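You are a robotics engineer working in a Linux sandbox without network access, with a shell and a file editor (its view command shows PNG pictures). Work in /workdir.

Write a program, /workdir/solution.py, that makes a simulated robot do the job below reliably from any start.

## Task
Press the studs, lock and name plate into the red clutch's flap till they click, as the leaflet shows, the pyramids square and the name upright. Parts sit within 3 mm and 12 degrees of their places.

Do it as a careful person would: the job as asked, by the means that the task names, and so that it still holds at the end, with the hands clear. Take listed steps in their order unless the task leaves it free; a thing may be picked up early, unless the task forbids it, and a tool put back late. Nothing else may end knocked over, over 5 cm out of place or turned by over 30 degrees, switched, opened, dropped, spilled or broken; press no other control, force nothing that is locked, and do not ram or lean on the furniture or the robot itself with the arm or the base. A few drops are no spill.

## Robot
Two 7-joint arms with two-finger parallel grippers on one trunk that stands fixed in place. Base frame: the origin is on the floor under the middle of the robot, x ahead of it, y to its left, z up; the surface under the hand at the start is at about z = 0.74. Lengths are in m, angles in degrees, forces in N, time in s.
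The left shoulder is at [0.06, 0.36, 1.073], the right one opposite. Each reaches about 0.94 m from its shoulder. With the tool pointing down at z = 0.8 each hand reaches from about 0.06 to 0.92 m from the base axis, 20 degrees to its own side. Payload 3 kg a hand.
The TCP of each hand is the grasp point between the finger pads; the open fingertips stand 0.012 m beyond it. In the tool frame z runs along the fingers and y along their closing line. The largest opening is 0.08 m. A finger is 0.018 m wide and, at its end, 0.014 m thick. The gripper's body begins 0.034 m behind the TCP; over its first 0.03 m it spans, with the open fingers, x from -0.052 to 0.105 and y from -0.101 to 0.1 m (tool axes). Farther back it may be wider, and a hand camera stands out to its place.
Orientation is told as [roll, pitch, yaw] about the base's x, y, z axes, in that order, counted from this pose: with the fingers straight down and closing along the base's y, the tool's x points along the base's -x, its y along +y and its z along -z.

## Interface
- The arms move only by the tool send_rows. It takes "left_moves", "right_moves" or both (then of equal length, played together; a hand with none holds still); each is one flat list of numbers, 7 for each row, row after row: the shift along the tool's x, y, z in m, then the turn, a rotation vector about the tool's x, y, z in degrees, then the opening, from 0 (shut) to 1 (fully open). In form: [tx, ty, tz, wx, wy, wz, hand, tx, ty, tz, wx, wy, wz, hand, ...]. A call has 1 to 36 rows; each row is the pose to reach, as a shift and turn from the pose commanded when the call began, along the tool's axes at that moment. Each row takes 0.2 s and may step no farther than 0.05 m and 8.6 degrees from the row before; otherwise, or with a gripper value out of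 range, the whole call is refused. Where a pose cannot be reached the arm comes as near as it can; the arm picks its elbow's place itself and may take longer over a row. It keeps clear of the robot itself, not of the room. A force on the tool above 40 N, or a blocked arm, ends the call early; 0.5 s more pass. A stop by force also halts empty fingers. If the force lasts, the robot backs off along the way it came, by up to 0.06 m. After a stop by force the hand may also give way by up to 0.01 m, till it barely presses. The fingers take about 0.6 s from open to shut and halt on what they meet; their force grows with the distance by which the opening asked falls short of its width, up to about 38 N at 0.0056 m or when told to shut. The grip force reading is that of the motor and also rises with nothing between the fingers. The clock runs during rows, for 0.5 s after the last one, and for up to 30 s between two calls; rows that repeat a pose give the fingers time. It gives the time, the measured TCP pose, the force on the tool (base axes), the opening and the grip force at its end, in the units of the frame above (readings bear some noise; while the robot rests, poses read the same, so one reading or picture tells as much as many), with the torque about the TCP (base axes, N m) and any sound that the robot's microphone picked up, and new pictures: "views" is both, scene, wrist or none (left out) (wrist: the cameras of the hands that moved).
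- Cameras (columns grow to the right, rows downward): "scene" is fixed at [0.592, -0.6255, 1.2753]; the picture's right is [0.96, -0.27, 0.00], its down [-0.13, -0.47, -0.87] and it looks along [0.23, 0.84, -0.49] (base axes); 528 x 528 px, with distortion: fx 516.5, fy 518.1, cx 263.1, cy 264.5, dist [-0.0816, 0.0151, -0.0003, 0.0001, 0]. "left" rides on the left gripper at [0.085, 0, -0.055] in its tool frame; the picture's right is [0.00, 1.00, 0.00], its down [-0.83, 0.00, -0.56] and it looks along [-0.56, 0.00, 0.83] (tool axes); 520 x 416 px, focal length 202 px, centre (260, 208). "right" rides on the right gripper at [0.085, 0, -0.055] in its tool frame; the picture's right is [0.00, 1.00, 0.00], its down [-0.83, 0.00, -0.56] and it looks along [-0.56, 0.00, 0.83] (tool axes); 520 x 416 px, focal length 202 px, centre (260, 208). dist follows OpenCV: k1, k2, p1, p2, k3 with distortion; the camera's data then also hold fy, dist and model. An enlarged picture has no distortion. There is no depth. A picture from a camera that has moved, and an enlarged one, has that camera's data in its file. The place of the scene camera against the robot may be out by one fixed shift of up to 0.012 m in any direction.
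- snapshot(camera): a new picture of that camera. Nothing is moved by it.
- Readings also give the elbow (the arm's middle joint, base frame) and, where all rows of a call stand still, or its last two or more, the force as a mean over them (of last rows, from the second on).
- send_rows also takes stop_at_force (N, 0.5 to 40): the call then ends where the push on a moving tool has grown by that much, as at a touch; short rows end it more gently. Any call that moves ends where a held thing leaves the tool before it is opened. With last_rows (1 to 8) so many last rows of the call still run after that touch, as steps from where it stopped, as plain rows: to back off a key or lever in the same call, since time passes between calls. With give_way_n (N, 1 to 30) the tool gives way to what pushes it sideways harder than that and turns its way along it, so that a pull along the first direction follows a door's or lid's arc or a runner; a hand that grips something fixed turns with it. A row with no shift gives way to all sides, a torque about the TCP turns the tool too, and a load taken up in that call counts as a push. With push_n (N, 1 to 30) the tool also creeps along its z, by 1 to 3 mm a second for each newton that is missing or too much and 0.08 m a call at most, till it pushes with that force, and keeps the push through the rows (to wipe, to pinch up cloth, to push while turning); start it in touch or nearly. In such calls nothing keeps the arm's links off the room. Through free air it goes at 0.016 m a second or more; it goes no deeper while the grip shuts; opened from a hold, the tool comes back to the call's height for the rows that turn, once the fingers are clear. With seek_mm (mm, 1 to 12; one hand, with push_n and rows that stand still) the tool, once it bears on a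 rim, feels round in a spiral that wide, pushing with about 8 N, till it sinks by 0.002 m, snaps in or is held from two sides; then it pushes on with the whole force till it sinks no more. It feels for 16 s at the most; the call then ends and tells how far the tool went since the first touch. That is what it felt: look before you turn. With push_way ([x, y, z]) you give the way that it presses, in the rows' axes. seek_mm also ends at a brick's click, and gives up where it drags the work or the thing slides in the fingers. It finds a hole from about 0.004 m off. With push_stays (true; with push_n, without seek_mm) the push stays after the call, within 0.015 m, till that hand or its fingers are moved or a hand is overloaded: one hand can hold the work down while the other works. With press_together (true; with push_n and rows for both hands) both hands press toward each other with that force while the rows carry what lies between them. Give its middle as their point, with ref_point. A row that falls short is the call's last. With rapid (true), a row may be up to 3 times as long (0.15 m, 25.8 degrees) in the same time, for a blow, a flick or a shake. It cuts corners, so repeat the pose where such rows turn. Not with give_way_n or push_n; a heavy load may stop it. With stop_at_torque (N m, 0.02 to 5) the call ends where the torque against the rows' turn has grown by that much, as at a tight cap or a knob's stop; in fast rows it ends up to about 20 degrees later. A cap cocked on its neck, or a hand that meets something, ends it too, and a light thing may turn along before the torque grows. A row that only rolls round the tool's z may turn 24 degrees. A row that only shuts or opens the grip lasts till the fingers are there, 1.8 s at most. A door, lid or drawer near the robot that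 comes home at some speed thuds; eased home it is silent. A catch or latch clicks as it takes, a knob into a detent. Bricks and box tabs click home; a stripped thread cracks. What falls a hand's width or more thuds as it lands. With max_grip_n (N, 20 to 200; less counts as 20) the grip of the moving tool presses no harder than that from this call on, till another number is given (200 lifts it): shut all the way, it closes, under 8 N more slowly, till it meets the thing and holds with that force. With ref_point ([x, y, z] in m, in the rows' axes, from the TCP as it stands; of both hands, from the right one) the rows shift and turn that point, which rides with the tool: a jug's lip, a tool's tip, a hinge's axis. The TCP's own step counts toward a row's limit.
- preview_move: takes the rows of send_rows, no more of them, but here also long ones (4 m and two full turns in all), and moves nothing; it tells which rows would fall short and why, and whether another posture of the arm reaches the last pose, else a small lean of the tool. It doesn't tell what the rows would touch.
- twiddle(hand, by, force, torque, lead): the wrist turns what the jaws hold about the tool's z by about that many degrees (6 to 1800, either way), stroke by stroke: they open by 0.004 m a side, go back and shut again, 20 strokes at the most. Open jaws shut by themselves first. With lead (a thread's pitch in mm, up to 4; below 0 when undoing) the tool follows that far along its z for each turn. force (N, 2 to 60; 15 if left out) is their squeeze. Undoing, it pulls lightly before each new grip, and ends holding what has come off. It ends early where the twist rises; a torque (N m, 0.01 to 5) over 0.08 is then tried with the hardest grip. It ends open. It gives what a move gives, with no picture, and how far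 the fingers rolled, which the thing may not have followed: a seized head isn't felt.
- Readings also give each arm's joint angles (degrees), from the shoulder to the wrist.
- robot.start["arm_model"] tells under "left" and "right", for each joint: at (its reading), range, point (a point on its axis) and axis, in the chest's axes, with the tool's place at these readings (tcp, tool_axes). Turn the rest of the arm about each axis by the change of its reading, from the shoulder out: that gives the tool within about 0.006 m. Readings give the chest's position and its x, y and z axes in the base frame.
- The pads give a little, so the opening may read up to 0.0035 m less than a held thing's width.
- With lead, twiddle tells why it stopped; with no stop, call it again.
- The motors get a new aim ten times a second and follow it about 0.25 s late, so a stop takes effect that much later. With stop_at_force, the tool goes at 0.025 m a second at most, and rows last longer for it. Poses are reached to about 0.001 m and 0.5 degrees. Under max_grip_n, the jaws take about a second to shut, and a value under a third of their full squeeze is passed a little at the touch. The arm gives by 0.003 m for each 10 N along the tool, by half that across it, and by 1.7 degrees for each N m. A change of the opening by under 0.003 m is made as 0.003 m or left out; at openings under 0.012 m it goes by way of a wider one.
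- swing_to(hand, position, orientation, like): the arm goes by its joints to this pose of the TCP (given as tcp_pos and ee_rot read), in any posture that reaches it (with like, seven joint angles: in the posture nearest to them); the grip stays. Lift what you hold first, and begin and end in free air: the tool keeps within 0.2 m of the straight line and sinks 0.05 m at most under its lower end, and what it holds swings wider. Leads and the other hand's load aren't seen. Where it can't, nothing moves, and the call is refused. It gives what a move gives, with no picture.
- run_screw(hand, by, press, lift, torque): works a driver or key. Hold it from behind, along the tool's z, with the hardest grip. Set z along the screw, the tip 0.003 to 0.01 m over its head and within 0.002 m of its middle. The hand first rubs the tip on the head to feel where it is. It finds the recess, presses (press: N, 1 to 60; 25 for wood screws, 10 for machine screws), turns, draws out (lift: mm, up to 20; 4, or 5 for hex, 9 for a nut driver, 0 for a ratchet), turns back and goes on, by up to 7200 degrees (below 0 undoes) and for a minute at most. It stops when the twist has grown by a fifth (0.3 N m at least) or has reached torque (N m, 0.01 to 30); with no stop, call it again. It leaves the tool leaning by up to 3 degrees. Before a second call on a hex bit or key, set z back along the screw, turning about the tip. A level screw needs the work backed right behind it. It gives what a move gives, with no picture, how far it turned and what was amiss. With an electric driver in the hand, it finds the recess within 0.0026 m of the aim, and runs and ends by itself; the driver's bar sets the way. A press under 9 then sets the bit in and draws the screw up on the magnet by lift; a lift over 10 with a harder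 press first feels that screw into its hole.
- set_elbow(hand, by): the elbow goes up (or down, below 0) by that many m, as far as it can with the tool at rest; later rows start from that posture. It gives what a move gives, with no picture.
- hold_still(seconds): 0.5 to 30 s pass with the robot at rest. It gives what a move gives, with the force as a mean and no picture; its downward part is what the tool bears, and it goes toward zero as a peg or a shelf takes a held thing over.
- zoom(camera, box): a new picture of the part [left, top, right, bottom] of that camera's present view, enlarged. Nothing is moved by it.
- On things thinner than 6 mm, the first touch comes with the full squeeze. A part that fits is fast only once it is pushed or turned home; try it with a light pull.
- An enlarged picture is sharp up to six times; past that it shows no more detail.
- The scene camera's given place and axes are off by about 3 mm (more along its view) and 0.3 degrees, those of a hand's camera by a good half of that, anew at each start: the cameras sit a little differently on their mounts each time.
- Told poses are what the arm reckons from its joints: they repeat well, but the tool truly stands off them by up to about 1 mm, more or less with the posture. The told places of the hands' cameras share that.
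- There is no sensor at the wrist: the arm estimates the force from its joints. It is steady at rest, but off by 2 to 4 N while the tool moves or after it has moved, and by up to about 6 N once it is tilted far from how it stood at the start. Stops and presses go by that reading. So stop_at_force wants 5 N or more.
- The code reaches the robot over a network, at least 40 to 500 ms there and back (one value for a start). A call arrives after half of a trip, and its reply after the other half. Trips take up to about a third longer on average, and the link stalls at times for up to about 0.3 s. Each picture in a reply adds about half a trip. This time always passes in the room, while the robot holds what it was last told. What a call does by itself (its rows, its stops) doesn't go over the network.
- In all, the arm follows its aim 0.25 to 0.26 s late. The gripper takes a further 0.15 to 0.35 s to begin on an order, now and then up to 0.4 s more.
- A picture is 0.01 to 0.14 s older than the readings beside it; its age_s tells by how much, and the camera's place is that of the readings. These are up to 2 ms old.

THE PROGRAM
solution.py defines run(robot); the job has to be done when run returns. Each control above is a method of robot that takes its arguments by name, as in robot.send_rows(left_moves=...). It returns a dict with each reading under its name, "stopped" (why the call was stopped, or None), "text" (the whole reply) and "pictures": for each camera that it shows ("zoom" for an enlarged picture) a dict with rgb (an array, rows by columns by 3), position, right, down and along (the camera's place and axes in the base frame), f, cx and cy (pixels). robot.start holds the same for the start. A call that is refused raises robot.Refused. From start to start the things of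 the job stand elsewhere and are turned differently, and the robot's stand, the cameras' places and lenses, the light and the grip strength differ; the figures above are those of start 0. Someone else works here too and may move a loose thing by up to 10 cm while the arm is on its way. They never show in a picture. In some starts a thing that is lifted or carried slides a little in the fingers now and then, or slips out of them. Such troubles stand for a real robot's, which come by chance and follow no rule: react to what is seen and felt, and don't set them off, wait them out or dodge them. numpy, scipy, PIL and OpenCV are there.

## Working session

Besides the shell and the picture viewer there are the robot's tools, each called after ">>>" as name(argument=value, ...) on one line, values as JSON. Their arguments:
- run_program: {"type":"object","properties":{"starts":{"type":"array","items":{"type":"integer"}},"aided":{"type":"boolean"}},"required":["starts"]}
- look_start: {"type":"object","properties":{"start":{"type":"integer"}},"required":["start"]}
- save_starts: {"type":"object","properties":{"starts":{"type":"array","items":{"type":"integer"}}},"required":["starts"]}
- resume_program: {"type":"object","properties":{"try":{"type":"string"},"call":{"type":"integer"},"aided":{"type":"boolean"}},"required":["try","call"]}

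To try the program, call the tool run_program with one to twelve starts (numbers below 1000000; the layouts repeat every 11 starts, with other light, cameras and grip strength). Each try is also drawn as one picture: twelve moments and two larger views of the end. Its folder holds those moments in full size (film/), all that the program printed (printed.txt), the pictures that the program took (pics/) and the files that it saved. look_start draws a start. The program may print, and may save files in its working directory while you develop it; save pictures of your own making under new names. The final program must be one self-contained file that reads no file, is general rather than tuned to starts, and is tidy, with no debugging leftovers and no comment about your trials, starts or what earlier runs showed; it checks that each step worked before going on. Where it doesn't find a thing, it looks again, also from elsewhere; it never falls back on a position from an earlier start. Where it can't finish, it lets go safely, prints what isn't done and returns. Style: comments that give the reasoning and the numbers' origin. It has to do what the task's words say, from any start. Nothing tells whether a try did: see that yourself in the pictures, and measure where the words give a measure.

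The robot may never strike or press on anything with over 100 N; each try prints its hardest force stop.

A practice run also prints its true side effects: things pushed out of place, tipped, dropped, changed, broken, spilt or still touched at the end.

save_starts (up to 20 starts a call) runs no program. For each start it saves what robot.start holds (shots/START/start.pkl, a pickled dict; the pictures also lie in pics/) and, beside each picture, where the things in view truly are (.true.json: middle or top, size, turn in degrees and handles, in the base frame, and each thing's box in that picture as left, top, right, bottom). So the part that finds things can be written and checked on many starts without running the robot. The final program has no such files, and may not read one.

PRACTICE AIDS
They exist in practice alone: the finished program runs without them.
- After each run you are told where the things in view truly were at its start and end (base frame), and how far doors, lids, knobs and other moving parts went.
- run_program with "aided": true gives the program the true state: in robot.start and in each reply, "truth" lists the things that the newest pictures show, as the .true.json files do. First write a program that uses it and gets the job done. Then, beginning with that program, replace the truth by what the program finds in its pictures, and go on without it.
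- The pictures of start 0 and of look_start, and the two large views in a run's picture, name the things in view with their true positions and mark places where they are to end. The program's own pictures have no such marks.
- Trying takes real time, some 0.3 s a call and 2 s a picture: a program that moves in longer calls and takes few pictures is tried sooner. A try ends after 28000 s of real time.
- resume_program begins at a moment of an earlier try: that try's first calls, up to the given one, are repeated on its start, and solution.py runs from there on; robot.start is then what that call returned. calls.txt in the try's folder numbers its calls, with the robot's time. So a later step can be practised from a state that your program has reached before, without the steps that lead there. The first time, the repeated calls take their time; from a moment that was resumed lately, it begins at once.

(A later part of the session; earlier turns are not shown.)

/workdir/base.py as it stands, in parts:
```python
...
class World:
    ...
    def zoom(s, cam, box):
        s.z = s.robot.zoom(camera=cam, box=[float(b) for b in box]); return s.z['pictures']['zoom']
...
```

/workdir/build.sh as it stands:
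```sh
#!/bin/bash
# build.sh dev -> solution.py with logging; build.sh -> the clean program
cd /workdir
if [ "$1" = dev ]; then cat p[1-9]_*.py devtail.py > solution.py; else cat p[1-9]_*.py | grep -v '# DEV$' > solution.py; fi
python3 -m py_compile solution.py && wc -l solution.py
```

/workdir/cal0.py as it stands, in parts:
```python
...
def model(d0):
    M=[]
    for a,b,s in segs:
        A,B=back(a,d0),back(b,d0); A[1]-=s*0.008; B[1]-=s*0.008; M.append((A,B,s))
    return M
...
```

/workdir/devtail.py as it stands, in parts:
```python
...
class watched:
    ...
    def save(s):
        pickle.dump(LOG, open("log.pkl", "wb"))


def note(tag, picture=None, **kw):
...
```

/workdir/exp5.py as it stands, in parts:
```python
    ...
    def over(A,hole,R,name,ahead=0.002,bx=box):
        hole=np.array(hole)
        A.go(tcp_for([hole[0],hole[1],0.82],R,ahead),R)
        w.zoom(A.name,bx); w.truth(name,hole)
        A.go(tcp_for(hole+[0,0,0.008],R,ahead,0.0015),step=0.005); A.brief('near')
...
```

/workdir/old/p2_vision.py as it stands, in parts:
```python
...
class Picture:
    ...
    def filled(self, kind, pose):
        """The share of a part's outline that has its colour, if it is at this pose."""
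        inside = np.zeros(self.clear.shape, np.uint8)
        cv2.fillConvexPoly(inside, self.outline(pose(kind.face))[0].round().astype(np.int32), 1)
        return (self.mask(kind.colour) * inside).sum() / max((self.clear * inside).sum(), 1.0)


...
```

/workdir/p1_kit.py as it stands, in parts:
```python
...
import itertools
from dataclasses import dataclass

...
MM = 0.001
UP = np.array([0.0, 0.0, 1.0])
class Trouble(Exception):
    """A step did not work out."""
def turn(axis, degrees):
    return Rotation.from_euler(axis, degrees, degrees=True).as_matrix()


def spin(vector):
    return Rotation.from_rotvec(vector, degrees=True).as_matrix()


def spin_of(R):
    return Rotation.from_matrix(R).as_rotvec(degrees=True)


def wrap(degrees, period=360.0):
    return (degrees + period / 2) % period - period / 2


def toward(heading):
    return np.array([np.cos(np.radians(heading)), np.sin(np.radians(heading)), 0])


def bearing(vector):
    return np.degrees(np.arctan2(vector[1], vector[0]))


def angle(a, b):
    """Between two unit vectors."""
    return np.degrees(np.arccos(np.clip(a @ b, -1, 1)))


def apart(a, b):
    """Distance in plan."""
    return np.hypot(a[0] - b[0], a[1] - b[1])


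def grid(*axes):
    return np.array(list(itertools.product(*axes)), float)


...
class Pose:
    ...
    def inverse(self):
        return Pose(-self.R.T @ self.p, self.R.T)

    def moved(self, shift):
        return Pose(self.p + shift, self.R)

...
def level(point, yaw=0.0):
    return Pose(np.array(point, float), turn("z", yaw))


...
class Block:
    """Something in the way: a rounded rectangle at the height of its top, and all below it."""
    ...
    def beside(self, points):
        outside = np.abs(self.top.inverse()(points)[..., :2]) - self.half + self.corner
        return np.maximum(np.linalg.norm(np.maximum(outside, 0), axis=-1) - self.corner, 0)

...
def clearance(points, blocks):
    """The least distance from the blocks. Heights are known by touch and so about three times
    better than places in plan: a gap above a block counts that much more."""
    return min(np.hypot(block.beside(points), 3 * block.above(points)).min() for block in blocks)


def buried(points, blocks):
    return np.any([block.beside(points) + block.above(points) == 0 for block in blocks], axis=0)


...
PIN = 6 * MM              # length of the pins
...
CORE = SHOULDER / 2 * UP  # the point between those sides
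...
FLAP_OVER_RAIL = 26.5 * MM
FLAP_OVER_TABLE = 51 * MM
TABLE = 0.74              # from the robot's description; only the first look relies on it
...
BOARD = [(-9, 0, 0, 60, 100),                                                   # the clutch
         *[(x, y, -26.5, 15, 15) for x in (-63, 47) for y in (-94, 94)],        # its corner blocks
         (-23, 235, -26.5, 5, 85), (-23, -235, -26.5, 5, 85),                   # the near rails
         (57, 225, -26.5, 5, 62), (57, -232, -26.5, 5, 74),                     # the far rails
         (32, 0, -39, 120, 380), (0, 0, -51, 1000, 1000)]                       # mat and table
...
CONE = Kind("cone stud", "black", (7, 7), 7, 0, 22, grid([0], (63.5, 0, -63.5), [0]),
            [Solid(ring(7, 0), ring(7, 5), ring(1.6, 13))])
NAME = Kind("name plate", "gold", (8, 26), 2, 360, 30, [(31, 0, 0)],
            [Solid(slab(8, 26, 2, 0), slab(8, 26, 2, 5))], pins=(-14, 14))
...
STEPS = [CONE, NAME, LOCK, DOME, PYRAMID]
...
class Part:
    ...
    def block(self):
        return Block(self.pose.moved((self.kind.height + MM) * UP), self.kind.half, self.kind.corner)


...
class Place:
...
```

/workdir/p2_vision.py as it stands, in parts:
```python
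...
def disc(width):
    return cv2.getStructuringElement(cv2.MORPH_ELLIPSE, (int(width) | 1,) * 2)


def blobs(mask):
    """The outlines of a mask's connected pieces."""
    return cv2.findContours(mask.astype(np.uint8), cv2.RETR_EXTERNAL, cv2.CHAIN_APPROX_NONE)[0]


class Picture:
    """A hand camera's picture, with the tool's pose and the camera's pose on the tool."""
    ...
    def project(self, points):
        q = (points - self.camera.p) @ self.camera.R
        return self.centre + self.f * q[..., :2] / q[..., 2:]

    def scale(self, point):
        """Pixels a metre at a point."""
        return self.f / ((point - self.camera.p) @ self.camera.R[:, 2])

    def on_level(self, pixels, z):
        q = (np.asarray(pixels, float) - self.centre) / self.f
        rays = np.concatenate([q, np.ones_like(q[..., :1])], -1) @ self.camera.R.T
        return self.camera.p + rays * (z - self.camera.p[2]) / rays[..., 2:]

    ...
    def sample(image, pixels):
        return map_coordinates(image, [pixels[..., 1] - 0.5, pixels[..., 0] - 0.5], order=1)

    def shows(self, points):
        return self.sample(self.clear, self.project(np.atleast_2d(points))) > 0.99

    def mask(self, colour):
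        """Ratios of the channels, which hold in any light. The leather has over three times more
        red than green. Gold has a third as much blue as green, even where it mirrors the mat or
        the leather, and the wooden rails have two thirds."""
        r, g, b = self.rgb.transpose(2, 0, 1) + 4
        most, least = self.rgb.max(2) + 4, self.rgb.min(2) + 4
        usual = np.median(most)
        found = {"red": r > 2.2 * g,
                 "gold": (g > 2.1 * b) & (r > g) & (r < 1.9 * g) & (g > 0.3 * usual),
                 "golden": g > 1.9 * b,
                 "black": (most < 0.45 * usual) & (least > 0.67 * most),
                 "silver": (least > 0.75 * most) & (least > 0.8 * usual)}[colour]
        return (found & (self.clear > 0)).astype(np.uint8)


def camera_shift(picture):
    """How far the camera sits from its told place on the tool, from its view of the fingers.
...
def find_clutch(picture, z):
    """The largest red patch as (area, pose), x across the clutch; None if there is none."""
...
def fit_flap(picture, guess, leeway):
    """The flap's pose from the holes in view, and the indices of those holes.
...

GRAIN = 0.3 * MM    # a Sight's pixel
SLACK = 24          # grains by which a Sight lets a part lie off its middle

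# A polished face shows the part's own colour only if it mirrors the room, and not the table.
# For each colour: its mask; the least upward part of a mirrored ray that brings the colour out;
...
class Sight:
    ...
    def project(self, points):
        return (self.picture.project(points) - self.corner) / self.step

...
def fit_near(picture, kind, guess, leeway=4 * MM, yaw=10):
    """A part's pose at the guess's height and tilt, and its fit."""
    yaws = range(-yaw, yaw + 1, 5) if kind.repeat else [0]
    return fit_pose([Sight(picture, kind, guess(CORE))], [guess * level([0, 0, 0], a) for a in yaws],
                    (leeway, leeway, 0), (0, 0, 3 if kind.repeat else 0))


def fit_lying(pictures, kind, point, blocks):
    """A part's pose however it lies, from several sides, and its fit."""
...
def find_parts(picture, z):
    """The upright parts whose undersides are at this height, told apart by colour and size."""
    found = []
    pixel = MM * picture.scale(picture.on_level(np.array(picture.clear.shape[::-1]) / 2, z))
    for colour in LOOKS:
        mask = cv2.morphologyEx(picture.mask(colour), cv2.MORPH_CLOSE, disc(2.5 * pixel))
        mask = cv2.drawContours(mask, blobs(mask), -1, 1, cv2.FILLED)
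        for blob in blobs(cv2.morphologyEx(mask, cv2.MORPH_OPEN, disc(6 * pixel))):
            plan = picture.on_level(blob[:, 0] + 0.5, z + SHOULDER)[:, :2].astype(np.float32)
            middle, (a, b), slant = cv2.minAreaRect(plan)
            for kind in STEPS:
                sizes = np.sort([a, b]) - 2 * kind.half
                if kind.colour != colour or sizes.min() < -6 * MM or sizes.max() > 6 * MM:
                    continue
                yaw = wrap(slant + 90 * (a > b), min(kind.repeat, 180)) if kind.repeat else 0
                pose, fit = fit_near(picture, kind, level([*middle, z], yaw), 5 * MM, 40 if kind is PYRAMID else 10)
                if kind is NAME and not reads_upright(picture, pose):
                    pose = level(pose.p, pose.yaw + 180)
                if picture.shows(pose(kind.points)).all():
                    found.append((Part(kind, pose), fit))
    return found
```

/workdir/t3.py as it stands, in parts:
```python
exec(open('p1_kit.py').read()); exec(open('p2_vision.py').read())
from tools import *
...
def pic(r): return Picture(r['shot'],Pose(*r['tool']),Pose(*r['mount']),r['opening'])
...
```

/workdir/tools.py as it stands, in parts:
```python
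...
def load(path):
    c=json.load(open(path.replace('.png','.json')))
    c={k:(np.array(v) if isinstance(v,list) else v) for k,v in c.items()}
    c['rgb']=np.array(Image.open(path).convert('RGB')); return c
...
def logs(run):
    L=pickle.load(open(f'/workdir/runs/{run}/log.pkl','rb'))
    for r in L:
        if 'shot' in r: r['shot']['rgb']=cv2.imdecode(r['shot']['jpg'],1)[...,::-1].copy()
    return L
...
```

View /workdir/v/two.png

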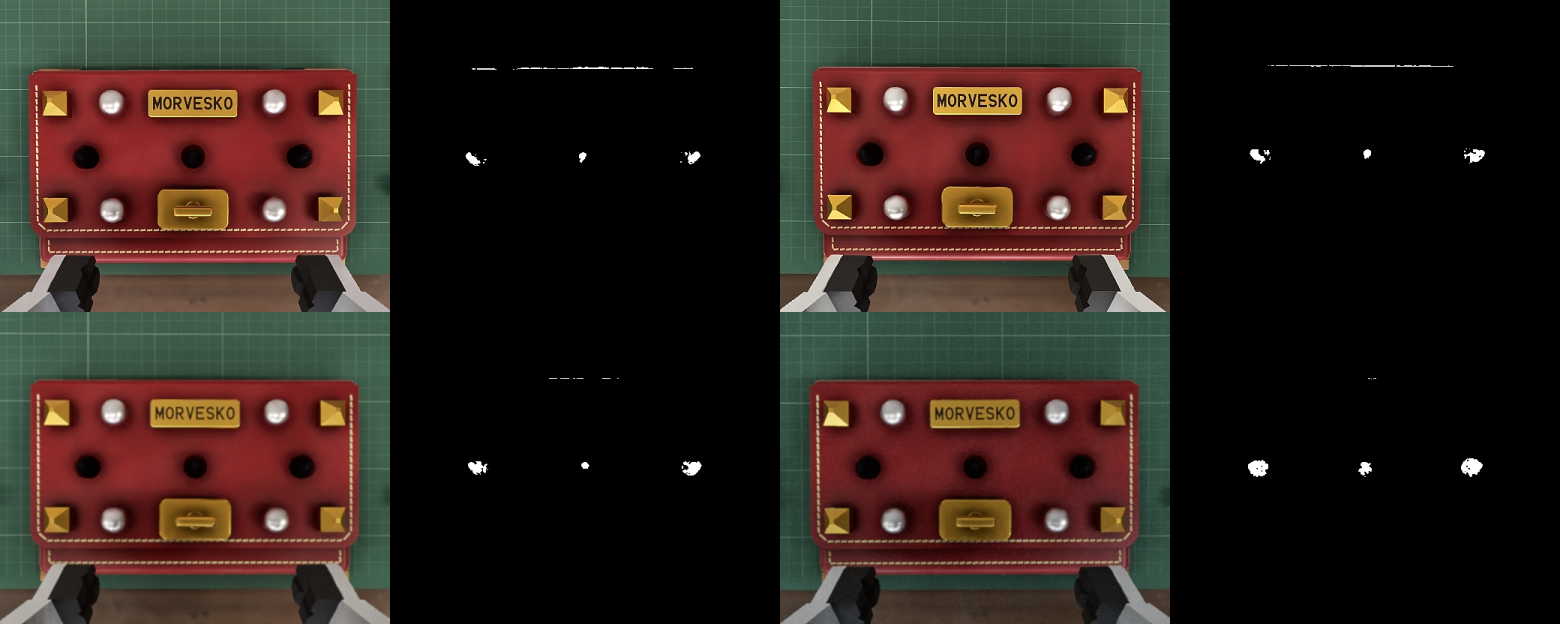

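```bash
cd /workdir && python3 - <<'EOF'
s=open('p2_vision.py').read()
s=s.replace('''"black": (most < 0.45 * usual) & (least > 0.67 * most),''','''"black": (most < 0.45 * usual) & (least > 0.67 * most) | (r > g) & (r < 0.22 * usual),''')
s=s.replace('''the leather, and the wooden rails have two thirds."""''','''the leather, and the wooden rails have two thirds. Black is dark and, unlike a shadow on
        the mat, has no colour but a trace of the leather's."""''')
open('p2_vision.py','w').write(s)
EOF
cat > t9.py <<'EOF'
exec(open('t3.py').read().split("if __name__")[0])
import glob
np.set_printoptions(precision=1,suppress=True,linewidth=200)
for p in sorted(glob.glob('runs/011_start*')):
    L=logs(p.split('/')[-1]); flap=None
    for r in L:
        if 'flap' in r: flap=Pose(*r['flap'])
        if r['tag'] in('flap','end'):
            F=[fit_near(pic(r),CONE,flap*level(pl)) for pl in CONE.places]
            print(r['tag'],[(round(float(f[1]),2),round(float(apart(f[0].p,flap(pl)))*1000,1)) for f,pl in zip(F,CONE.places)],end=' ')
    print()
EOF
python3 t9.py; OMP_NUM_THREADS=1 python3 t4.py c 2>/dev/null | cut -c24-
```

```text
flap [(-0.79, 4.4), (-0.66, 1.5), (-0.79, 4.4)] 
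flap [(-0.76, 4.8), (-0.64, 4.3), (-0.76, 4.4)] end [(0.98, 0.5), (0.95, 0.3), (1.02, 0.3)] 
flap [(-0.8, 4.5), (-0.67, 1.2), (-0.79, 4.6)] end [(0.95, 0.7), (0.92, 0.5), (0.99, 0.7)] 
flap [(-0.77, 4.3), (-0.68, 2.2), (-0.77, 4.4)] end [(1.03, 0.7), (1.05, 0.5), (1.1, 1.3)] 
flap [(-0.81, 4.6), (-0.63, 1.0), (-0.8, 4.1)] end [(0.99, 0.7), (1.01, 0.4), (1.01, 0.4)] 
flap [(-0.79, 4.5), (-0.67, 2.0), (-0.75, 4.4)] end [(1.03, 1.0), (0.94, 1.5), (1.06, 2.0)] 
flap [(-0.76, 3.7), (-0.67, 2.3), (-0.78, 4.2)] end [(1.04, 2.2), (1.0, 1.7), (1.04, 0.9)] 
flap [(-0.8, 4.1), (-0.69, 2.4), (-0.79, 5.1)] end [(0.92, 0.6), (0.96, 0.4), (0.96, 0.4)] 
flap [(-0.8, 4.4), (-0.67, 1.8), (-0.8, 5.1)] end [(0.97, 1.0), (0.98, 0.9), (1.04, 1.3)] 
flap [(-0.78, 4.6), (-0.65, 1.0), (-0.77, 5.4)] end [(1.01, 0.4), (0.97, 0.7), (1.02, 0.7)] 
flap [(-0.82, 4.3), (-0.7, 2.4), (-0.74, 5.0)] end [(1.02, 0.2), (0.97, 0.8), (1.07, 0.7)] 
flap [(-0.8, 4.2), (-0.67, 2.3), (-0.72, 4.7)] end [(1.04, 0.2), (0.99, 0.5), (1.06, 1.0)] 
 true tilt    0 yaw   -90 | tilt    0.0 yaw  156.0 err [0.8 1.3 0.3] q 1.22 t 8.0
 true tilt    0 yaw   -90 | tilt    0.0 yaw   -0.0 err [-0.1 -0.1 -0.3] q 1.26 t 8.1
 true tilt    0 yaw   -90 | tilt    0.0 yaw  132.0 err [0.4 0.3 0.4] q 1.11 t 8.2
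 true tilt   90 yaw   144 | tilt   88.8 yaw   54.4 err [0.4 1.3 0.5] q 1.22 t 7.9
 true tilt   90 yaw    91 | tilt   88.3 yaw    1.9 err [0.3 0.5 0.4] q 1.02 t 8.4
 true tilt  124 yaw   112 | tilt  121.3 yaw  171.8 err [0.8 0.6 0.9] q 1.32 t 8.7
 true tilt  124 yaw    71 | tilt  121.8 yaw   96.7 err [0.4 0.6 0.4] q 1.13 t 8.1
 true tilt  124 yaw   -16 | tilt  123.0 yaw   66.7 err [ 1.4 -1.   0.8] q 1.34 t 8.7
 true tilt  124 yaw   101 | tilt  121.5 yaw -159.3 err [0.1 0.6 0.2] q 1.06 t 9.1
 true tilt  124 yaw   -74 | tilt  123.8 yaw    8.9 err [-0.3  0.4  0.4] q 1.08 t 8.9
 true tilt  124 yaw    68 | tilt  122.8 yaw  -85.9 err [0.6 0.2 0.9] q 1.26 t 8.8
 true tilt  124 yaw   -93 | tilt  130.3 yaw  -69.3 err [ 0.2 -0.   0.4] q 1.20 t 8.6
```

```bash
cd /workdir && python3 - <<'EOF'
s=open('p2_vision.py').read()
s=s.replace('''GRAIN = 0.3 * MM    # a Sight's pixel
SLACK = 24          # grains by which a Sight lets a part lie off its middle
''','''GRAIN = 0.3 * MM    # a Sight's pixel
SLACK = 24          # grains by which a Sight lets a part lie off its middle
PRESENT = 0.27      # a part that is there fits by 0.4 to 3; an empty spot by less than 0.1
''')
s=s.replace('''                if picture.shows(pose(kind.points)).all():
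                    found.append((Part(kind, pose), fit))
    return found
''','''                if fit > PRESENT and picture.shows(pose(kind.points)).all():
                    found.append(Part(kind, pose))
    return found


def unexplained(picture, kind, parts):
    """The mask of a kind's colour, without the known parts and a rim of 2 mm round them."""
    known = np.zeros(picture.clear.shape, np.uint8)
    for part in parts:
        if apart(part.pose.p, picture.camera.p) < 0.35:
            corners = picture.project(part.pose(kind_rim(part.kind))).astype(np.int32)
            cv2.fillConvexPoly(known, cv2.convexHull(corners), 1)
    return picture.mask(kind.colour) * (1 - known)


def find_strays(picture, kind, parts, blocks):
    """Points where something of a kind's colour and size lies, other than the known parts."""
    heights = np.arange(TABLE + 0.08, TABLE - 0.02, -MM)[:, None]
    pixel = MM * picture.scale(picture.on_level(np.array(picture.clear.shape[::-1]) / 2, TABLE))
    mask, found = cv2.morphologyEx(unexplained(picture, kind, parts), cv2.MORPH_CLOSE, disc(2.5 * pixel)), []
    for blob in blobs(cv2.morphologyEx(mask, cv2.MORPH_OPEN, disc(5 * pixel))):
        ray = picture.on_level(blob[:, 0].mean(0) + 0.5, heights)
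        point = ray[buried(ray - 7 * MM * UP, blocks).argmax()]     # however it lies, CORE is about this high
        size = max(cv2.minAreaRect(blob)[1]) / picture.scale(point)
        if 0.4 * kind.half[1] < size < 2 * np.linalg.norm(kind.half) + 12 * MM:
            found.append(point)
    return found


def triangulate(pictures, kind, point, parts):
    """Where on the first picture's line of sight to a point the others see the kind's colour."""
    heights = np.arange(TABLE - 5 * MM, TABLE + 0.08, MM)[:, None]
    ray = pictures[0].on_level(pictures[0].project(point), heights)
    balls = ray[:, None] + grid(*[(-4 * MM, 0, 4 * MM)] * 3)
    votes = sum(picture.sample(np.float32(unexplained(picture, kind, parts)), picture.project(balls)).mean(1)
                for picture in pictures[1:])
    return ray[votes >= 0.9 * votes.max()].mean(0) if votes.any() else point
''')
s=s.replace('''            corners = picture.project(part.pose(kind_rim(part.kind))).astype(np.int32)
''','''            points = part.kind.points + 2 * MM * np.sign(part.kind.points - CORE)
            corners = picture.project(part.pose(points)).astype(np.int32)
''')
open('p2_vision.py','w').write(s)
EOF
cat > p3_arm.py <<'EOF'
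# ------------------------------------------------------------------------------------ hands

FULL = 0.08                             # the largest opening
TOE = np.array([-9 * MM, 0, 12 * MM])   # the pads' lowest corner when the hand leans
DOWN_VIEW = 34                          # at this lean the camera looks straight down
TOUCH = 5                               # the least force that the moving arm can tell


def lean(heading, tilt):
    """Tool axes with the fingers leaning toward the heading and the camera on that side."""
    return turn("z", heading) @ turn("y", -tilt) @ np.diag([1.0, -1.0, -1.0])


def steps_between(start, end, pace):
    """Poses of the rows from start to end: pace m and 8 degrees apart at the most."""
    change = start.inverse() * end
    swing = spin_of(change.R)
    count = int(np.ceil(max(1, np.linalg.norm(change.p) / pace, np.linalg.norm(swing) / 8)))
    return [start * Pose(change.p * k / count, spin(swing * k / count)) for k in range(1, count + 1)]


class Hand:
    """One arm. Rows count from the commanded pose, which no reading tells: `aim` tracks it."""

    def __init__(self, robot, name):
        self.robot, self.name, self.side = robot, name, 1 if name == "left" else -1
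        self.shoulder = np.add(robot.start["chest position"], robot.start["arm_model"][name]["point"][0])
        self.offset = np.zeros(3)       # what the told TCP lacks, as found by touch
        self.load = None                # the carried part's pose in the tool's frame
        self.clicked = False            # whether a click was heard since this was last cleared
        self.read(robot.start)
        self.aim, self.gap = self.tool, FULL
        self.lens = robot.start["pictures"][name]
        axes = np.column_stack([self.lens[axis] for axis in ("right", "down", "along")])
        self.mount = self.tool.inverse() * Pose(self.lens["position"], Rotation.from_matrix(axes).as_matrix())

    def read(self, reply):
        angles = Rotation.from_euler("xyz", reply[self.name + "_ee_rot"], degrees=True)
        self.tool = Pose(self.offset + reply[self.name + "_tcp_pos"], angles.as_matrix() @ np.diag([-1.0, 1.0, -1.0]))
        self.opening, self.stopped = reply[self.name + "_opening"], reply["stopped"]
        self.clicked |= any(line.startswith("heard") and ("snap" in line or "click" in line)
                            for line in reply["text"].splitlines())

    def send(self, poses, **options):
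        """Play rows through these poses; False if something stopped them."""
        for first in range(0, len(poses), 36):
            chunk, rows = poses[first:first + 36], []
            for pose in chunk:
                change = self.aim.inverse() * pose
                rows += [*change.p, *spin_of(change.R), self.gap / FULL]
            self.read(self.robot.send_rows(**{self.name + "_moves": [float(v) for v in rows]}, **options))
            self.aim = self.tool if self.stopped else chunk[-1]
            if self.load and (self.opening < MM or "left the tool" in str(self.stopped)):
                self.load = None
                raise Trouble(f"the part slipped out of the {self.name} hand")
            if self.stopped:
                return False
        return True

    def at(self, pose):
        """Friction leaves the tool up to a millimetre and half a degree off; twice that is a miss."""
        change = self.tool.inverse() * pose
        return np.linalg.norm(change.p) < 2 * MM and np.linalg.norm(spin_of(change.R)) < 1.5

    def glide(self, *poses, pace=0.04):
        """Through free air by way of the poses, and make sure of arriving."""
        for _ in range(3):
            rows = []
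            for pose in poses:      # the arm lags by a row, so a repeated row keeps each corner
                rows += steps_between(rows[-1] if rows else self.aim, pose, pace) + [pose]
            if not self.send(rows):
                raise Trouble(f"the {self.name} hand was stopped: {self.stopped}")
            if self.at(self.aim):   # meet the reading halfway, so that `aim` cannot drift
                self.aim = Pose((self.aim.p + self.tool.p) / 2, spin(spin_of(self.tool.R @ self.aim.R.T) / 2) @ self.aim.R)
                return
            self.aim, poses = self.tool, poses[-1:]
        raise Trouble(f"the {self.name} hand does not get to {poses[0].p.round(3)}")

    def travel(self, pose, height):
        """Up to this height if need be, across, and down to the pose. A large turn goes by way
        of an upright pose in easy reach, on the side on which the last joint has room."""
        start, end = (Pose(np.r_[each.p[:2], max(each.p[2], height)], each.R) for each in (self.aim, pose))
        way = [start] * int(self.aim.p[2] < height - MM)
        turns = [self.outward(start), self.outward(end)]
        if np.ptp(turns) > 100 or angle(start.R[:, 2], end.R[:, 2]) > 40:
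            middle = (start.p + end.p) / 2
            heading = bearing(middle - self.shoulder)
            middle -= max(0, apart(middle, self.shoulder) - 0.65) * toward(heading)
            way += [Pose(middle + 0.03 * UP, lean(heading + self.side * np.mean(turns), 0))]
        self.glide(*way, *[end] * int(pose.p[2] < height - MM), pose)

    def feel(self, pose, force, pace=2 * MM):
        """Slowly toward the pose; True if it met this force on the way."""
        return not self.send(steps_between(self.aim, pose, pace), stop_at_force=force)

    def grip(self, gap):
        self.gap = gap
        if not self.send([self.aim]):   # a stop also halts the fingers
            self.send([self.aim])

    def look(self, point=None, width=None):
        """A picture: the whole view, or enlarged to show this width round a point."""
        if width is None:
            shot = self.robot.snapshot(camera=self.name)["pictures"][self.name]
        else:
            x, y, depth = (self.tool * self.mount).inverse()(point)
            size = np.array(self.lens["rgb"].shape[1::-1])
            half = size / 2 * min(1, self.lens["f"] * width / depth / size[0])
            middle = np.clip(self.lens["f"] * np.array([x, y]) / depth + [self.lens["cx"], self.lens["cy"]],
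                             half, size - half)
            box = [float(v) for v in np.r_[middle - half, middle + half]]
            shot = self.robot.zoom(camera=self.name, box=box)["pictures"]["zoom"]
        return Picture(shot, self.tool, self.mount, self.opening)

    def calibrate(self):
        """The camera is up to 2 mm from where it is told to be: as much as a hole is wide."""
        shift, _ = camera_shift(self.look(self.tool.p, 0.13))
        self.mount = self.mount.moved(shift)

    def correct(self, shift):
        self.offset, self.tool, self.aim = self.offset + shift, self.tool.moved(shift), self.aim.moved(shift)

    def outward(self, pose):
        """How far the camera's side is turned from the arm's direction to the hand's own side."""
        heading = bearing(pose.R[:, 1]) + 90
        return wrap(self.side * (heading - bearing(pose.p - self.shoulder)) - 130) + 130

    def reaches(self, pose, most_outward=255):
        """From the arm's model. The wrist lies 0.207 m back along the tool and 0.088 m off its
        axis, and within 0.719 m of the shoulder, less a reserve for pressing. The last joint ends
        35 degrees inward. Near the robot, too much forward lean would make the wrist flip over."""
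        along, out = pose.R[:, 2], pose.p - self.shoulder
        across = out - (out @ along) * along
        wrist = out - 0.207 * along - 0.088 * across / np.linalg.norm(across)
        return (np.linalg.norm(wrist) < 0.711 and -35 <= self.outward(pose) <= most_outward
                and 90 - angle(along, toward(bearing(out))) < 6 + 75 * apart(pose.p, self.shoulder) + 65 * out[2])


EOF
cat > p4_plan.py <<'EOF'
# --------------------------------------------------------------------------------- planning

# More lean reaches farther, but leaves less of the pads on a part's 5 mm shoulder.
TILTS = (20, 23, 26, 29, 32)
# Over flat ground the hand leans back till its camera touches, and forward till its body does.
LEANS = (-32, -22, -11, 0, 10, 20, 30, 41, 52)
# Opening beyond a part's width: where there is room, and to take or leave it between others.
WIDE, SNUG, NARROW = 8 * MM, 4.5 * MM, 3.5 * MM
ROOM = 1.2 * MM     # the least clearance of a plan


@cache
def shoulder_grip(kind, heading, tilt):
    """The tool's pose in a part's frame. The pads' lowest corner stays 1.5 mm over the underside,
    and just behind the middle, so that they meet the shoulder and stay clear of the flap."""
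    R = lean(heading, tilt)
    return Pose(1.5 * MM * UP - (len(kind.pins) + 1) * MM * toward(heading) - R @ TOE, R)


@cache
def hand_points(gap):
    """Points on a finger's tip and shank, on the underside of the gripper's body, on its rear
    and on the camera, and their mirror images, in the tool's frame."""
    finger = np.vstack([grid(np.linspace(-9, 9, 7), np.linspace(0, 14.8, 5), (12, 6, 0)),
                        grid((-10.5, 0, 10.5), (8, 18, 28), (-12, -22, -32))]) + [0, gap / 2 / MM, 0]
    half = np.vstack([finger, grid((-30, -15, 0, 15, 30), np.linspace(0, 101, 13), [-34]),
                      grid([-52], (0, 10, 20, 30), [-46]), grid((55, 75, 95), (0, 12, 24), [-49])])
    return np.vstack([half, half * [1, -1, 1]]) * MM


@dataclass(eq=False)
class Leg:
    """One hand's carry of a part to a place, or to the table if it has none."""
    hand: Hand
    grip: Pose      # the tool in the part's frame
    width: float    # of the part between the pads
    play: float     # the opening beyond that on the way in
    heading: float  # of the tool at the end, from the place's yaw
    tilt: float     # of the tool at the end
    place: Place
    cost: float


class Planner:
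    """Finds which hand takes which part where, and how it has to be held."""

    def __init__(self, job, kind):
        self.job, self.kind = job, kind
        self.stances, self.leg = cache(self.stances), cache(self.leg)

    def seat(self, site):
        """The pose of a site, which is a part or a place, and whether that is on the flap."""
        pose = site.pose if isinstance(site, Part) else self.job.flap * site.on_flap
        return pose, pose.p[2] > self.job.flap.p[2] - 5 * MM

    def stances(self, site, hand, tilt):
        """{heading: cost} of the shoulder grips that work at a site."""
        kind, (seat, on_flap) = self.kind, self.seat(site)
        blocks, found = self.job.blocks(seat.p), {}
        points = hand_points(2 * kind.half[1] + (NARROW if on_flap else WIDE))
        most = 255 if isinstance(site, Part) and site.stray else 65
        for heading in range(-180, 180, {0: 5, 90: 90}.get(kind.repeat, 180)):
            tool = seat * shoulder_grip(kind, heading, tilt)
            if hand.reaches(tool, most) and (room := clearance(tool(points), blocks)) > ROOM:
                found[heading] = max(0, 4 - room / MM) + (1.6 * hand.outward(tool) / most) ** 2
        return found

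    def leg(self, start, place):
        """The best single carry, or None. It ends with the pins pointing straight down."""
        kind, options = self.kind, []
        for hand, tilt in itertools.product(self.job.hands, TILTS):
            takes, gives = self.stances(start, hand, tilt), self.stances(place, hand, tilt)
            options += [(6 + ((tilt - 20) / 3) ** 2 + takes[take] + gives[give], hand, tilt, take, give)
                        for take in takes for give in gives if not kind.repeat or (take - give) % kind.repeat == 0]
        if not options:
            return None
        cost, hand, tilt, take, give = min(options, key=lambda option: option[0])
        play = SNUG if self.seat(start)[1] else WIDE
        return Leg(hand, shoulder_grip(kind, take, tilt), 2 * kind.half[1], play, give, tilt, place, cost)

    def routes(self, part, place):
        """Straight there, or by way of free holes where the other hand takes the part over."""
        yield [self.leg(part, place)]
        for stop in self.job.places:
            if not stop.part and stop is not place and (stop.kind is part.kind or len(stop.kind.pins) == len(part.kind.pins) > 1):
                yield [self.leg(part, stop), self.leg(stop, place)]

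    def next_route(self):
        """(part, legs) for the hardest open place, while the easy ones can still serve as stops.
        A stray part comes first, and goes to the table if it can't be taken by its shoulder."""
        def cost(choice):
            return sum(leg.cost for leg in choice[1])

        loose = [part for part in self.job.parts if part.kind is self.kind and not part.home]
        loose = [part for part in loose if part.stray] or loose
        best = []
        for place in self.job.open_places(self.kind):
            choices = [(part, legs) for part in loose if place.part in (None, part)
                       for legs in self.routes(part, place) if all(legs)]
            best += sorted(choices, key=cost)[:1]
        return max(best, key=cost) if best else (loose[0], [self.turn_over(loose[0])])

    def turn_over(self, part):
        """A carry to the table that leaves a part as upright as can be: the hand grips it at one
        lean and lets go at another. Within 50 degrees is enough, as it then rests on pin and rim."""
        kind, blocks, chance = self.kind, self.job.blocks(part.pose.p), self.job.chance
        # The name plate can be fitted only if it leans away from its reader, if at all.
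        top = part.pose.R @ turn("y", -10 * (kind is NAME)) @ UP
        options = []
        for heading, tilt in itertools.product(range(0, 360, 5), LEANS):
            R = lean(heading, tilt)
            closing = np.abs(part.pose.R.T @ R[:, 1])
            skew = np.degrees(np.arccos(min(1, closing[:2].max() if kind.repeat else np.hypot(*closing[:2]))))
            if skew < (8 if len(kind.pins) > 1 else 90):
                left, end = min((angle(turn("y", tilt - end) @ turn("z", -heading) @ top, UP), end)
                                for end in np.linspace(LEANS[0], LEANS[-1], 22))
                options.append((left / 12 + skew / 6 + abs(end - tilt) / 80 + chance.random() / 2, R, tilt, end))

        best = None
        for cost, R, tilt, end in sorted(options, key=lambda option: option[0]):
            for extra, tool, width, play in self.pinches(part, R, tilt):
                for hand in self.job.hands:
                    if (not best or cost + extra < best.cost) and hand.reaches(tool):
                        room = clearance(tool(hand_points(round(width + play, 4))), blocks)
                        total = cost + extra + max(0, 4 - room / MM) + 3 * apart(hand.shoulder, tool.p)
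                        if room > ROOM and (not best or total < best.cost):
                            best = Leg(hand, part.pose.inverse() * tool, width, play, 0, end, None, total)
            if best and best.cost < cost + 2:
                break
        if not best:
            raise Trouble(f"the fingers can't get at the {kind.name}")
        return best

    @staticmethod
    def pinches(part, R, tilt):
        """(cost, tool pose, width, play) of the ways to close on a part with these tool axes. The
        pads reach below its CORE, which lies in the middle of them as they pass its height."""
        across = (part.pose(part.kind.points) - part.pose(CORE)) @ R[:, 1]
        middle, ahead = part.pose(CORE) + (across.max() + across.min()) / 2 * R[:, 1], np.cross(UP, R[:, 1])
        corner = TOE * [1 if tilt >= 0 else -1, 1, 1]
        for depth, shift, play in itertools.product((4.5, 3, 1.5, 0.3), (0, -4, 4), (WIDE, SNUG)):
            behind = np.clip(depth / np.tan(np.radians(2 * tilt + 0.1)), -9, 9) + shift
            if shift == 0 or abs(tilt) < 15:
                tool = Pose(middle - MM * (depth * UP + behind * ahead) - R @ corner, R)
                yield (4.5 - depth) ** 2 / 3 + abs(shift) / 4 + (play == SNUG), tool, np.ptp(across), play


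EOF
cat > p5_job.py <<'EOF'
# ---------------------------------------------------------------------------------- the job

CRUISE = 46 * MM    # TCP over the flap at which a carried pin clears the lock by 7 mm
HOVER = 28 * MM     # from this far over its goal a hand sees it past the fingers
PROUD = 1.2 * MM    # a part stands this high in the flap's holes till it is pressed
ENTERED = 4.8 * MM  # on the leather it would stand a whole pin high
RAILS = (0.016, 0.235)                          # the middle of the rails at either end, on the flap
CLEARING = (-0.21, 0, -FLAP_OVER_TABLE)         # the bare table in front of the mat, on the flap
SPARE_TRIES = 14    # for each step of the leaflet; a fallen part may take four


class Job:
    def __init__(self, robot):
        self.hands = [Hand(robot, "left"), Hand(robot, "right")]
        self.flap, self.parts = None, []
        self.places = [Place(kind, level(place)) for kind in STEPS for place in kind.places]
        self.busy = None        # the part that is being handled
        self.last_seen = None   # where to look first for a missing part
        self.chance = np.random.default_rng(0)      # so that a grip that failed isn't just repeated

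    def open_places(self, kind):
        return [place for place in self.places if place.kind is kind and not (place.part and place.part.home)]

    def stand_of(self, part):
        return next((place for place in self.places if place.part is part), None)

    def blocks(self, point, reach=0.15):
        """What stands near a point, but for a part at that very point."""
        blocks = [Block(self.flap * level(np.array(each[:3]) * MM), np.array(each[3:]) * MM) for each in BOARD]
        blocks += [part.block for part in self.parts if apart(part.pose.p, point) > 5 * MM]
        return [block for block in blocks if block.beside(point) < reach]

    # -- getting about

    def park(self, hand):
        """Back from the board and out to the hand's own side, clear of the other arm's work."""
        y = hand.side * max(0.34, hand.side * self.flap.p[1] + 0.38)
        spot = Pose(np.array([self.flap.p[0] - 0.24, y, self.flap.p[2] + 0.14]), lean(0, TILTS[0]))
        if np.linalg.norm(hand.aim.p - spot.p) > 0.02:
            hand.travel(spot, self.flap.p[2] + CRUISE)

    def bring(self, hand, pose):
        for other in self.hands:
            if other is not hand:
                self.park(other)
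        hand.travel(pose, self.flap.p[2] + CRUISE)

    def view(self, point, width=None, aside=(0, 0)):
        """A picture of a point from 0.15 m over the flap, or from so far aside of that, past the
        open fingers of the nearer hand. To look back toward the robot, the hand leans less."""
        hand = min(self.hands, key=lambda hand: apart(hand.shoulder, point))
        camera = np.array([point[0] + aside[0] - 0.015, point[1] + aside[1], self.flap.p[2] + 0.145])
        for back, tilt in itertools.product(np.arange(0, 0.3, 0.02), range(0 if aside[0] > 0 else DOWN_VIEW, -1, -8)):
            R = lean(0, tilt)
            pose = Pose(camera - back * toward(bearing(camera - hand.shoulder)) - R @ hand.mount.p, R)
            if hand.reaches(pose):
                hand.gap = FULL
                self.bring(hand, pose)
                return hand.look(point, width)
        raise Trouble(f"no hand can look at {point.round(2)}")

    # -- finding things

    def survey(self):
        """Find the clutch from high up."""
        for x, y in ((0.66, 0.25), (0.5, 0.2), (0.6, 0.45)):
            found = []
            for hand in self.hands:
                hand.travel(Pose(np.array([x, hand.side * y, TABLE + 0.26]), lean(0, DOWN_VIEW)), TABLE + 0.2)
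                found.append(find_clutch(hand.look(), TABLE + FLAP_OVER_TABLE))
            if any(found):
                self.flap = max(filter(None, found), key=lambda clutch: clutch[0])[1]
                return
        raise Trouble("the clutch is not to be seen")

    def find_flap(self):
        """Set the flap's pose from its holes. Its outline alone is good to about 7 mm, which
        will do to tell that it has stayed where it was once most holes are filled."""
        free = sum(len(place.kind.pins) for place in self.places if not place.part)
        for back in (0, 0.02, -0.02):
            picture = self.view(self.flap([back, 0, 0]), 0.235)
            clutch = find_clutch(picture, self.flap.p[2])
            if clutch:
                flap, holes = fit_flap(picture, clutch[1], 0.02)
                note("flap", picture, flap=flap, holes=len(holes))  # DEV
                if len(holes) >= np.clip(free - 3, 1, 5):
                    self.set_flap(picture, flap, np.zeros(3))
                    return
                if free < 5 and apart(clutch[1].p, self.flap.p) < 10 * MM:
                    return
                self.flap = clutch[1]
        raise Trouble("the flap's holes are not to be seen")

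    def set_flap(self, picture, flap, spot):
        """Pictures tell heights poorly, so the height stays; what counts is the line of sight
        to a spot on the flap. The parts in it go along."""
        seen = flap(spot)
        self.flap = flap.moved(picture.on_level(picture.project(seen), self.flap.p[2]) - seen)
        for place in self.places:
            if place.part:
                place.part.pose = self.flap * place.on_flap.moved((0 if place.part.home else PROUD) * UP)

    def touch_flap(self):
        """Each arm errs in height by up to 1 mm and the table's height is known only roughly: too
        much for a 5 mm shoulder. So each hand touches the flap, between the rows of holes."""
        heights = {}
        for hand in self.hands:
            R = lean(self.flap.yaw, TILTS[0])
            spot = Pose(self.flap([-0.015, hand.side * 0.07, 0]) - R @ TOE, R)
            hand.gap = 0.02
            self.bring(hand, spot.moved(12 * MM * UP))
            if not hand.feel(spot.moved(-16 * MM * UP), TOUCH):
                raise Trouble("the flap is not where it was seen")
            heights[hand] = hand.tool(TOE)[2]
            hand.glide(hand.aim.moved(12 * MM * UP))
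        note("heights", seen=self.flap.p[2] * 1000, felt=np.array(list(heights.values())) * 1000)  # DEV
        self.flap.p[2] = np.mean(list(heights.values()))
        for hand, height in heights.items():
            hand.correct((self.flap.p[2] - height) * UP)

    def missing(self, kind):
        return sum(part.kind is kind for part in self.parts) < len(kind.places)

    def find_loose_parts(self):
        self.parts = [part for part in self.parts if self.stand_of(part)]
        for shift in (0, 0.05, -0.03):
            for end in (1, -1):
                picture = self.view(self.flap([RAILS[0], end * (RAILS[1] + shift), -FLAP_OVER_RAIL]), 0.235)
                for part in find_parts(picture, self.flap.p[2] - FLAP_OVER_RAIL):
                    if all(apart(part.pose.p, known.pose.p) > 10 * MM for known in self.parts):
                        self.parts.append(part)
                note("rails", picture, count=len(self.parts))  # DEV
            if not any(map(self.missing, STEPS)):
                return

    def search(self, kind):
        """Look for a missing part where it was last seen, then all over the mat and the table."""
        tour = self.flap(grid((0.04, -0.2), (0, 0.27, -0.27), [0]))
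        first, checked = tour[0] if self.last_seen is None else self.last_seen, []
        for spot in [first, *sorted(tour, key=lambda spot: apart(spot, first))]:
            picture = self.view(spot)
            points = find_strays(picture, kind, self.parts, self.blocks(spot, 1))
            note("search", picture, kind=kind, points=np.array(points) * 1000)  # DEV
            for point in sorted(points, key=lambda point: apart(point, first)):
                if apart(point, spot) < 0.22 and all(apart(point, other) > 12 * MM for other in checked):
                    checked.append(point)
                    if self.examine(kind, point):
                        return True
        return False

    def examine(self, kind, point):
        """Look at a point from above and from three sides; if the part lies there, take note of it."""
        pictures = [self.view(point, 0.12)]
        points = find_strays(pictures[0], kind, self.parts, self.blocks(point))
        note("top", pictures[0], kind=kind, points=np.array(points) * 1000)  # DEV
        points = [each for each in points if apart(each, point) < 25 * MM]
        if not points:
            return False
        point = min(points, key=lambda each: apart(each, point))
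        along = 0.115 if point[0] < self.flap.p[0] - 0.12 else -0.115
        for aside in ((0, 0.115), (along, 0), (0, -0.115)):
            pictures.append(self.view(point, 0.12, aside))
            note("side", pictures[-1])  # DEV
        point = triangulate(pictures, kind, point, self.parts)
        pose, fit = fit_lying(pictures, kind, point, self.blocks(point, 0.08))
        note("lying", pictures[-1], kind=kind, part=pose, point=point * 1000, tilt=angle(pose.R[:, 2], UP), fit=fit)  # DEV
        if fit < PRESENT:
            return False
        self.parts.append(Part(kind, pose, stray=True))
        for place in self.open_places(kind):
            seat = self.flap * place.on_flap
            square = not kind.repeat or abs(wrap(pose.yaw - seat.yaw, kind.repeat)) < 20
            if not place.part and square and np.linalg.norm(pose.p - seat.p) < 3.5 * MM and angle(pose.R[:, 2], UP) < 1:
                place.part = self.parts[-1] = Part(kind, seat.moved(PROUD * UP))
        return True

    # -- one carry

    def take(self, part, leg):
        """Grip a part where it is."""
        hand, kind = leg.hand, part.kind
        self.busy, self.last_seen = part, part.pose.p
        hand.gap = leg.width + WIDE
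        self.bring(hand, (part.pose * leg.grip).moved(HOVER * UP))
        picture = hand.look(part.pose.p, 0.1)
        seen, fit = fit_near(picture, kind, part.pose, yaw=0 if self.stand_of(part) else 10)
        note("take", picture, kind=kind, part=seen, was=part.pose, fit=fit)  # DEV
        if fit > PRESENT:
            part.pose = seen
        elif not part.stray:    # a lying part may show poorly from one side
            raise Trouble(f"the {kind.name} is not where it was")
        if leg.play < WIDE:
            hand.grip(leg.width + leg.play)
        hand.feel(part.pose * leg.grip, 2 * TOUCH, 4 * MM)
        if not hand.at(part.pose * leg.grip):
            raise Trouble(f"the fingers met something on the way to the {kind.name}")
        hand.clicked = False
        hand.grip(0)
        # The pads give by 1.3 mm. A part on its way to the table may turn between them.
        note("gripped", hand.look(hand.tool.p, 0.1), kind=kind, part=part.pose, opening=hand.opening * 1000, width=leg.width * 1000)  # DEV
        if (abs(hand.opening + 1.3 * MM - leg.width) > 2 * MM) if leg.place else hand.opening < 3 * MM:
            raise Trouble(f"the fingers did not close on the {kind.name}")

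    def lift(self, part, hand):
        """Draw the gripped part straight out; the fingers have centred it between them."""
        if self.stand_of(part):
            self.stand_of(part).part = None
        hand.load = hand.tool.inverse() * part.pose
        hand.load.p[1] -= hand.load(CORE)[1]
        hand.aim = Pose(hand.tool.p, hand.aim.R)
        hand.glide(hand.aim.moved(12 * MM * UP), pace=6 * MM)

    def give(self, part, leg):
        """Set the held part's pins into the holes of the leg's place."""
        hand, kind, place = leg.hand, part.kind, leg.place

        def tool_at(rise):
            seat = self.flap * place.on_flap
            R = lean(seat.yaw + leg.heading, leg.tilt)
            return Pose(seat.p + rise * UP - R @ hand.load.p, R)

        def height():
            return hand.tool(hand.load.p)[2] - self.flap.p[2]

        for back in (-6 * MM, 0, 6 * MM):     # so that the part doesn't hide its holes
            self.bring(hand, tool_at(HOVER + 2 * MM).moved(-(kind.half[0] + back) * toward(self.flap.yaw + leg.heading)))
            picture = hand.look(hand.tool(hand.load.p + [0.01, 0, 0]), 0.12)
            flap, holes = fit_flap(picture, self.flap, 10 * MM)     # each press may shift the loose clutch
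            note("give", picture, kind=kind, part=Pose(hand.tool(hand.load.p), flap.R), flap=flap, holes=len(holes), held=hand.load.p)  # DEV
            if not holes:
                continue
            self.set_flap(picture, flap, place.on_flap.p)
            hand.glide(tool_at(PIN + 3 * MM), pace=10 * MM)
            hand.feel(tool_at(-3 * MM), TOUCH)
            note("touch", at=(hand.tool(hand.load.p) - self.flap(place.on_flap.p)) * 1000, stopped=bool(hand.stopped))  # DEV
            if height() > (PIN + PROUD) / 2:
                hand.send([hand.aim] * 5, push_n=9, push_way=[float(v) for v in hand.aim.R.T @ -UP], seek_mm=4)
                hand.aim = hand.tool
                note("seek", at=(hand.tool(hand.load.p) - self.flap(place.on_flap.p)) * 1000)  # DEV
            if height() < ENTERED or hand.clicked:
                hand.load, place.part = None, part
                part.pose, part.stray = self.flap * place.on_flap.moved(PROUD * UP), False
                return
        raise Trouble(f"the {kind.name} did not find its hole")

    def press(self, part, hand):
        """The stretched arm is stiffer along itself than upward, so a press straight down would
        also shove the clutch away: aim a little toward the shoulder. Each new press is firmer."""
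        way = -UP - 0.05 * toward(bearing(hand.tool.p - hand.shoulder))
        before = hand.tool.p  # DEV
        hand.feel(hand.aim.moved(30 * MM * way), min(34, part.kind.press + 5 * part.presses), 2.5 * MM)
        note("press", moved=(hand.tool.p - before) * 1000, click=hand.clicked, force=True)  # DEV
        part.home, part.presses = hand.clicked, part.presses + 1

    def let_go(self, hand, play=NARROW):
        """Open by little, as the neighbours are close, and rise with no load on the part."""
        hand.aim, hand.load = hand.tool, None
        hand.grip(min(FULL, hand.opening + 1.3 * MM + play))
        hand.glide(hand.aim.moved(12 * MM * UP), pace=6 * MM)

    def lay_down(self, part, hand, tilt):
        """Put the held part on the table. Turned sideways, the arm allows the hand every lean."""
        spot = self.flap(CLEARING)
        R = lean(bearing(spot - hand.shoulder) + 70 * hand.side, tilt)
        lowest = (np.vstack([hand_points(0.02), hand.load(part.kind.points)]) @ R[2]).min()
        down = Pose(spot - R @ hand.load(CORE) * [1, 1, 0] - lowest * UP, R)
        self.bring(hand, down.moved(10 * MM * UP))
        hand.feel(down.moved(-8 * MM * UP), TOUCH)
        note("laid", at=(hand.tool.p - down.p) * 1000, stopped=bool(hand.stopped))  # DEV
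        self.let_go(hand, 14 * MM)
        self.last_seen = spot

    def forget(self):
        """The part that was being handled has to be found anew."""
        if self.busy and not self.busy.home:
            if self.stand_of(self.busy):
                self.stand_of(self.busy).part = None
            self.parts.remove(self.busy)
        self.busy = None

    # -- the steps

    def carry(self, kind):
        """Bring one part of a kind home, or else to where that can be done from."""
        part, legs = Planner(self, kind).next_route()
        for leg in legs:
            note("LEG", kind=kind, hand=leg.hand.name, out=leg.hand.outward(part.pose * leg.grip), grip=leg.grip.p * 1000, off=angle((part.pose * leg.grip).R[:, 2], -UP), play=leg.play * 1000, tilt=float(leg.tilt), give=leg.heading, to=leg.place and leg.place.on_flap.p[:2] * 1000, cost=leg.cost)  # DEV
            self.take(part, leg)
            if not leg.place:
                self.lift(part, leg.hand)
                self.lay_down(part, leg.hand, leg.tilt)
                self.forget()
                return
            if leg.place.part is not part:
                self.lift(part, leg.hand)
                self.give(part, leg)
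            if leg is legs[-1]:
                self.press(part, leg.hand)
            self.let_go(leg.hand)
        self.busy = None

    def free_hands(self):
        """After trouble: put down what is still carried, open, and rise."""
        for hand in self.hands:
            hand.aim = hand.tool
            if hand.load:
                self.lay_down(self.busy, hand, TILTS[0])
            elif hand.gap == 0:
                self.last_seen = hand.tool.p
                self.let_go(hand, SNUG)
        self.forget()

    def take_stock(self):
        """After trouble: see whether the clutch, and the rails with it, are where they were."""
        before = self.flap
        try:
            self.find_flap()
        except Trouble:
            height = self.flap.p[2]
            self.survey()
            self.flap.p[2] = height
            self.find_flap()
        if apart(before.p, self.flap.p) > 8 * MM:
            self.find_loose_parts()

    def complete(self, kind):
        """One step of the leaflet."""
        upset = False
        for _ in range(len(kind.places) + SPARE_TRIES):
            try:
                if upset:
                    self.free_hands()
                    self.take_stock()
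                    upset = False
                if not self.open_places(kind):
                    return
                if any(part.presses > 3 and not part.home for part in self.parts):
                    break
                if self.missing(kind) and not self.search(kind):
                    print(f"A {kind.name} is nowhere to be seen.")
                    break
                self.carry(kind)
            except Trouble as trouble:
                print(f"Trying again, as {trouble}.")
                note("trouble", text=True, what=str(trouble))  # DEV
                upset = True
        raise Trouble(f"not every {kind.name} has clicked home")

    def inspect(self):
        """The task allows 3 mm and 12 degrees."""
        picture = self.view(self.flap.p, 0.235)
        seats = [self.flap * place.on_flap for place in self.places]
        fits = [fit_near(picture, place.kind, seat, 6 * MM, 20) for place, seat in zip(self.places, seats)]
        shift = np.median([pose.p - seat.p for (pose, _), seat in zip(fits, seats)], axis=0)
        note("end", picture, off=np.array([apart(pose.p, seat.p + shift) for (pose, _), seat in zip(fits, seats)]) * 1000, yaw=np.array([wrap(pose.yaw - seat.yaw) for (pose, _), seat in zip(fits, seats)]))  # DEV
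        for place, seat, (pose, fit) in zip(self.places, seats, fits):
            if fit < PRESENT or apart(pose.p, seat.p + shift) > 3 * MM or abs(wrap(pose.yaw - seat.yaw)) > 12:
                print(f"The {place.kind.name} at {seat.p[:2].round(3)} clicked, but doesn't look right.")

    def work(self):
        self.survey()
        for hand in self.hands:
            hand.calibrate()
        self.find_flap()
        self.touch_flap()
        self.find_loose_parts()
        for kind in STEPS:
            self.complete(kind)
        self.inspect()

    def finish(self):
        if self.flap:
            self.free_hands()
            for hand in self.hands:
                self.park(hand)


def run(robot):
    robot = watched(robot)  # DEV
    job = Job(robot)
    for stage in (job.work, job.finish):
        try:
            stage()
        except (Trouble, robot.Refused) as trouble:
            print(f"Stopped, as {trouble}.")
    left = [f"{len(job.open_places(kind))} x {kind.name}" for kind in STEPS if job.open_places(kind)]
    print("Not done: " + ", ".join(left) + "." if left else "All parts have clicked home.")
    robot.save()  # DEV
EOF
sed -i 's/^from dataclasses import dataclass/from dataclasses import dataclass\nfrom functools import cache/' p1_kit.py
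./build.sh dev
```

```text
1364 solution.py
```

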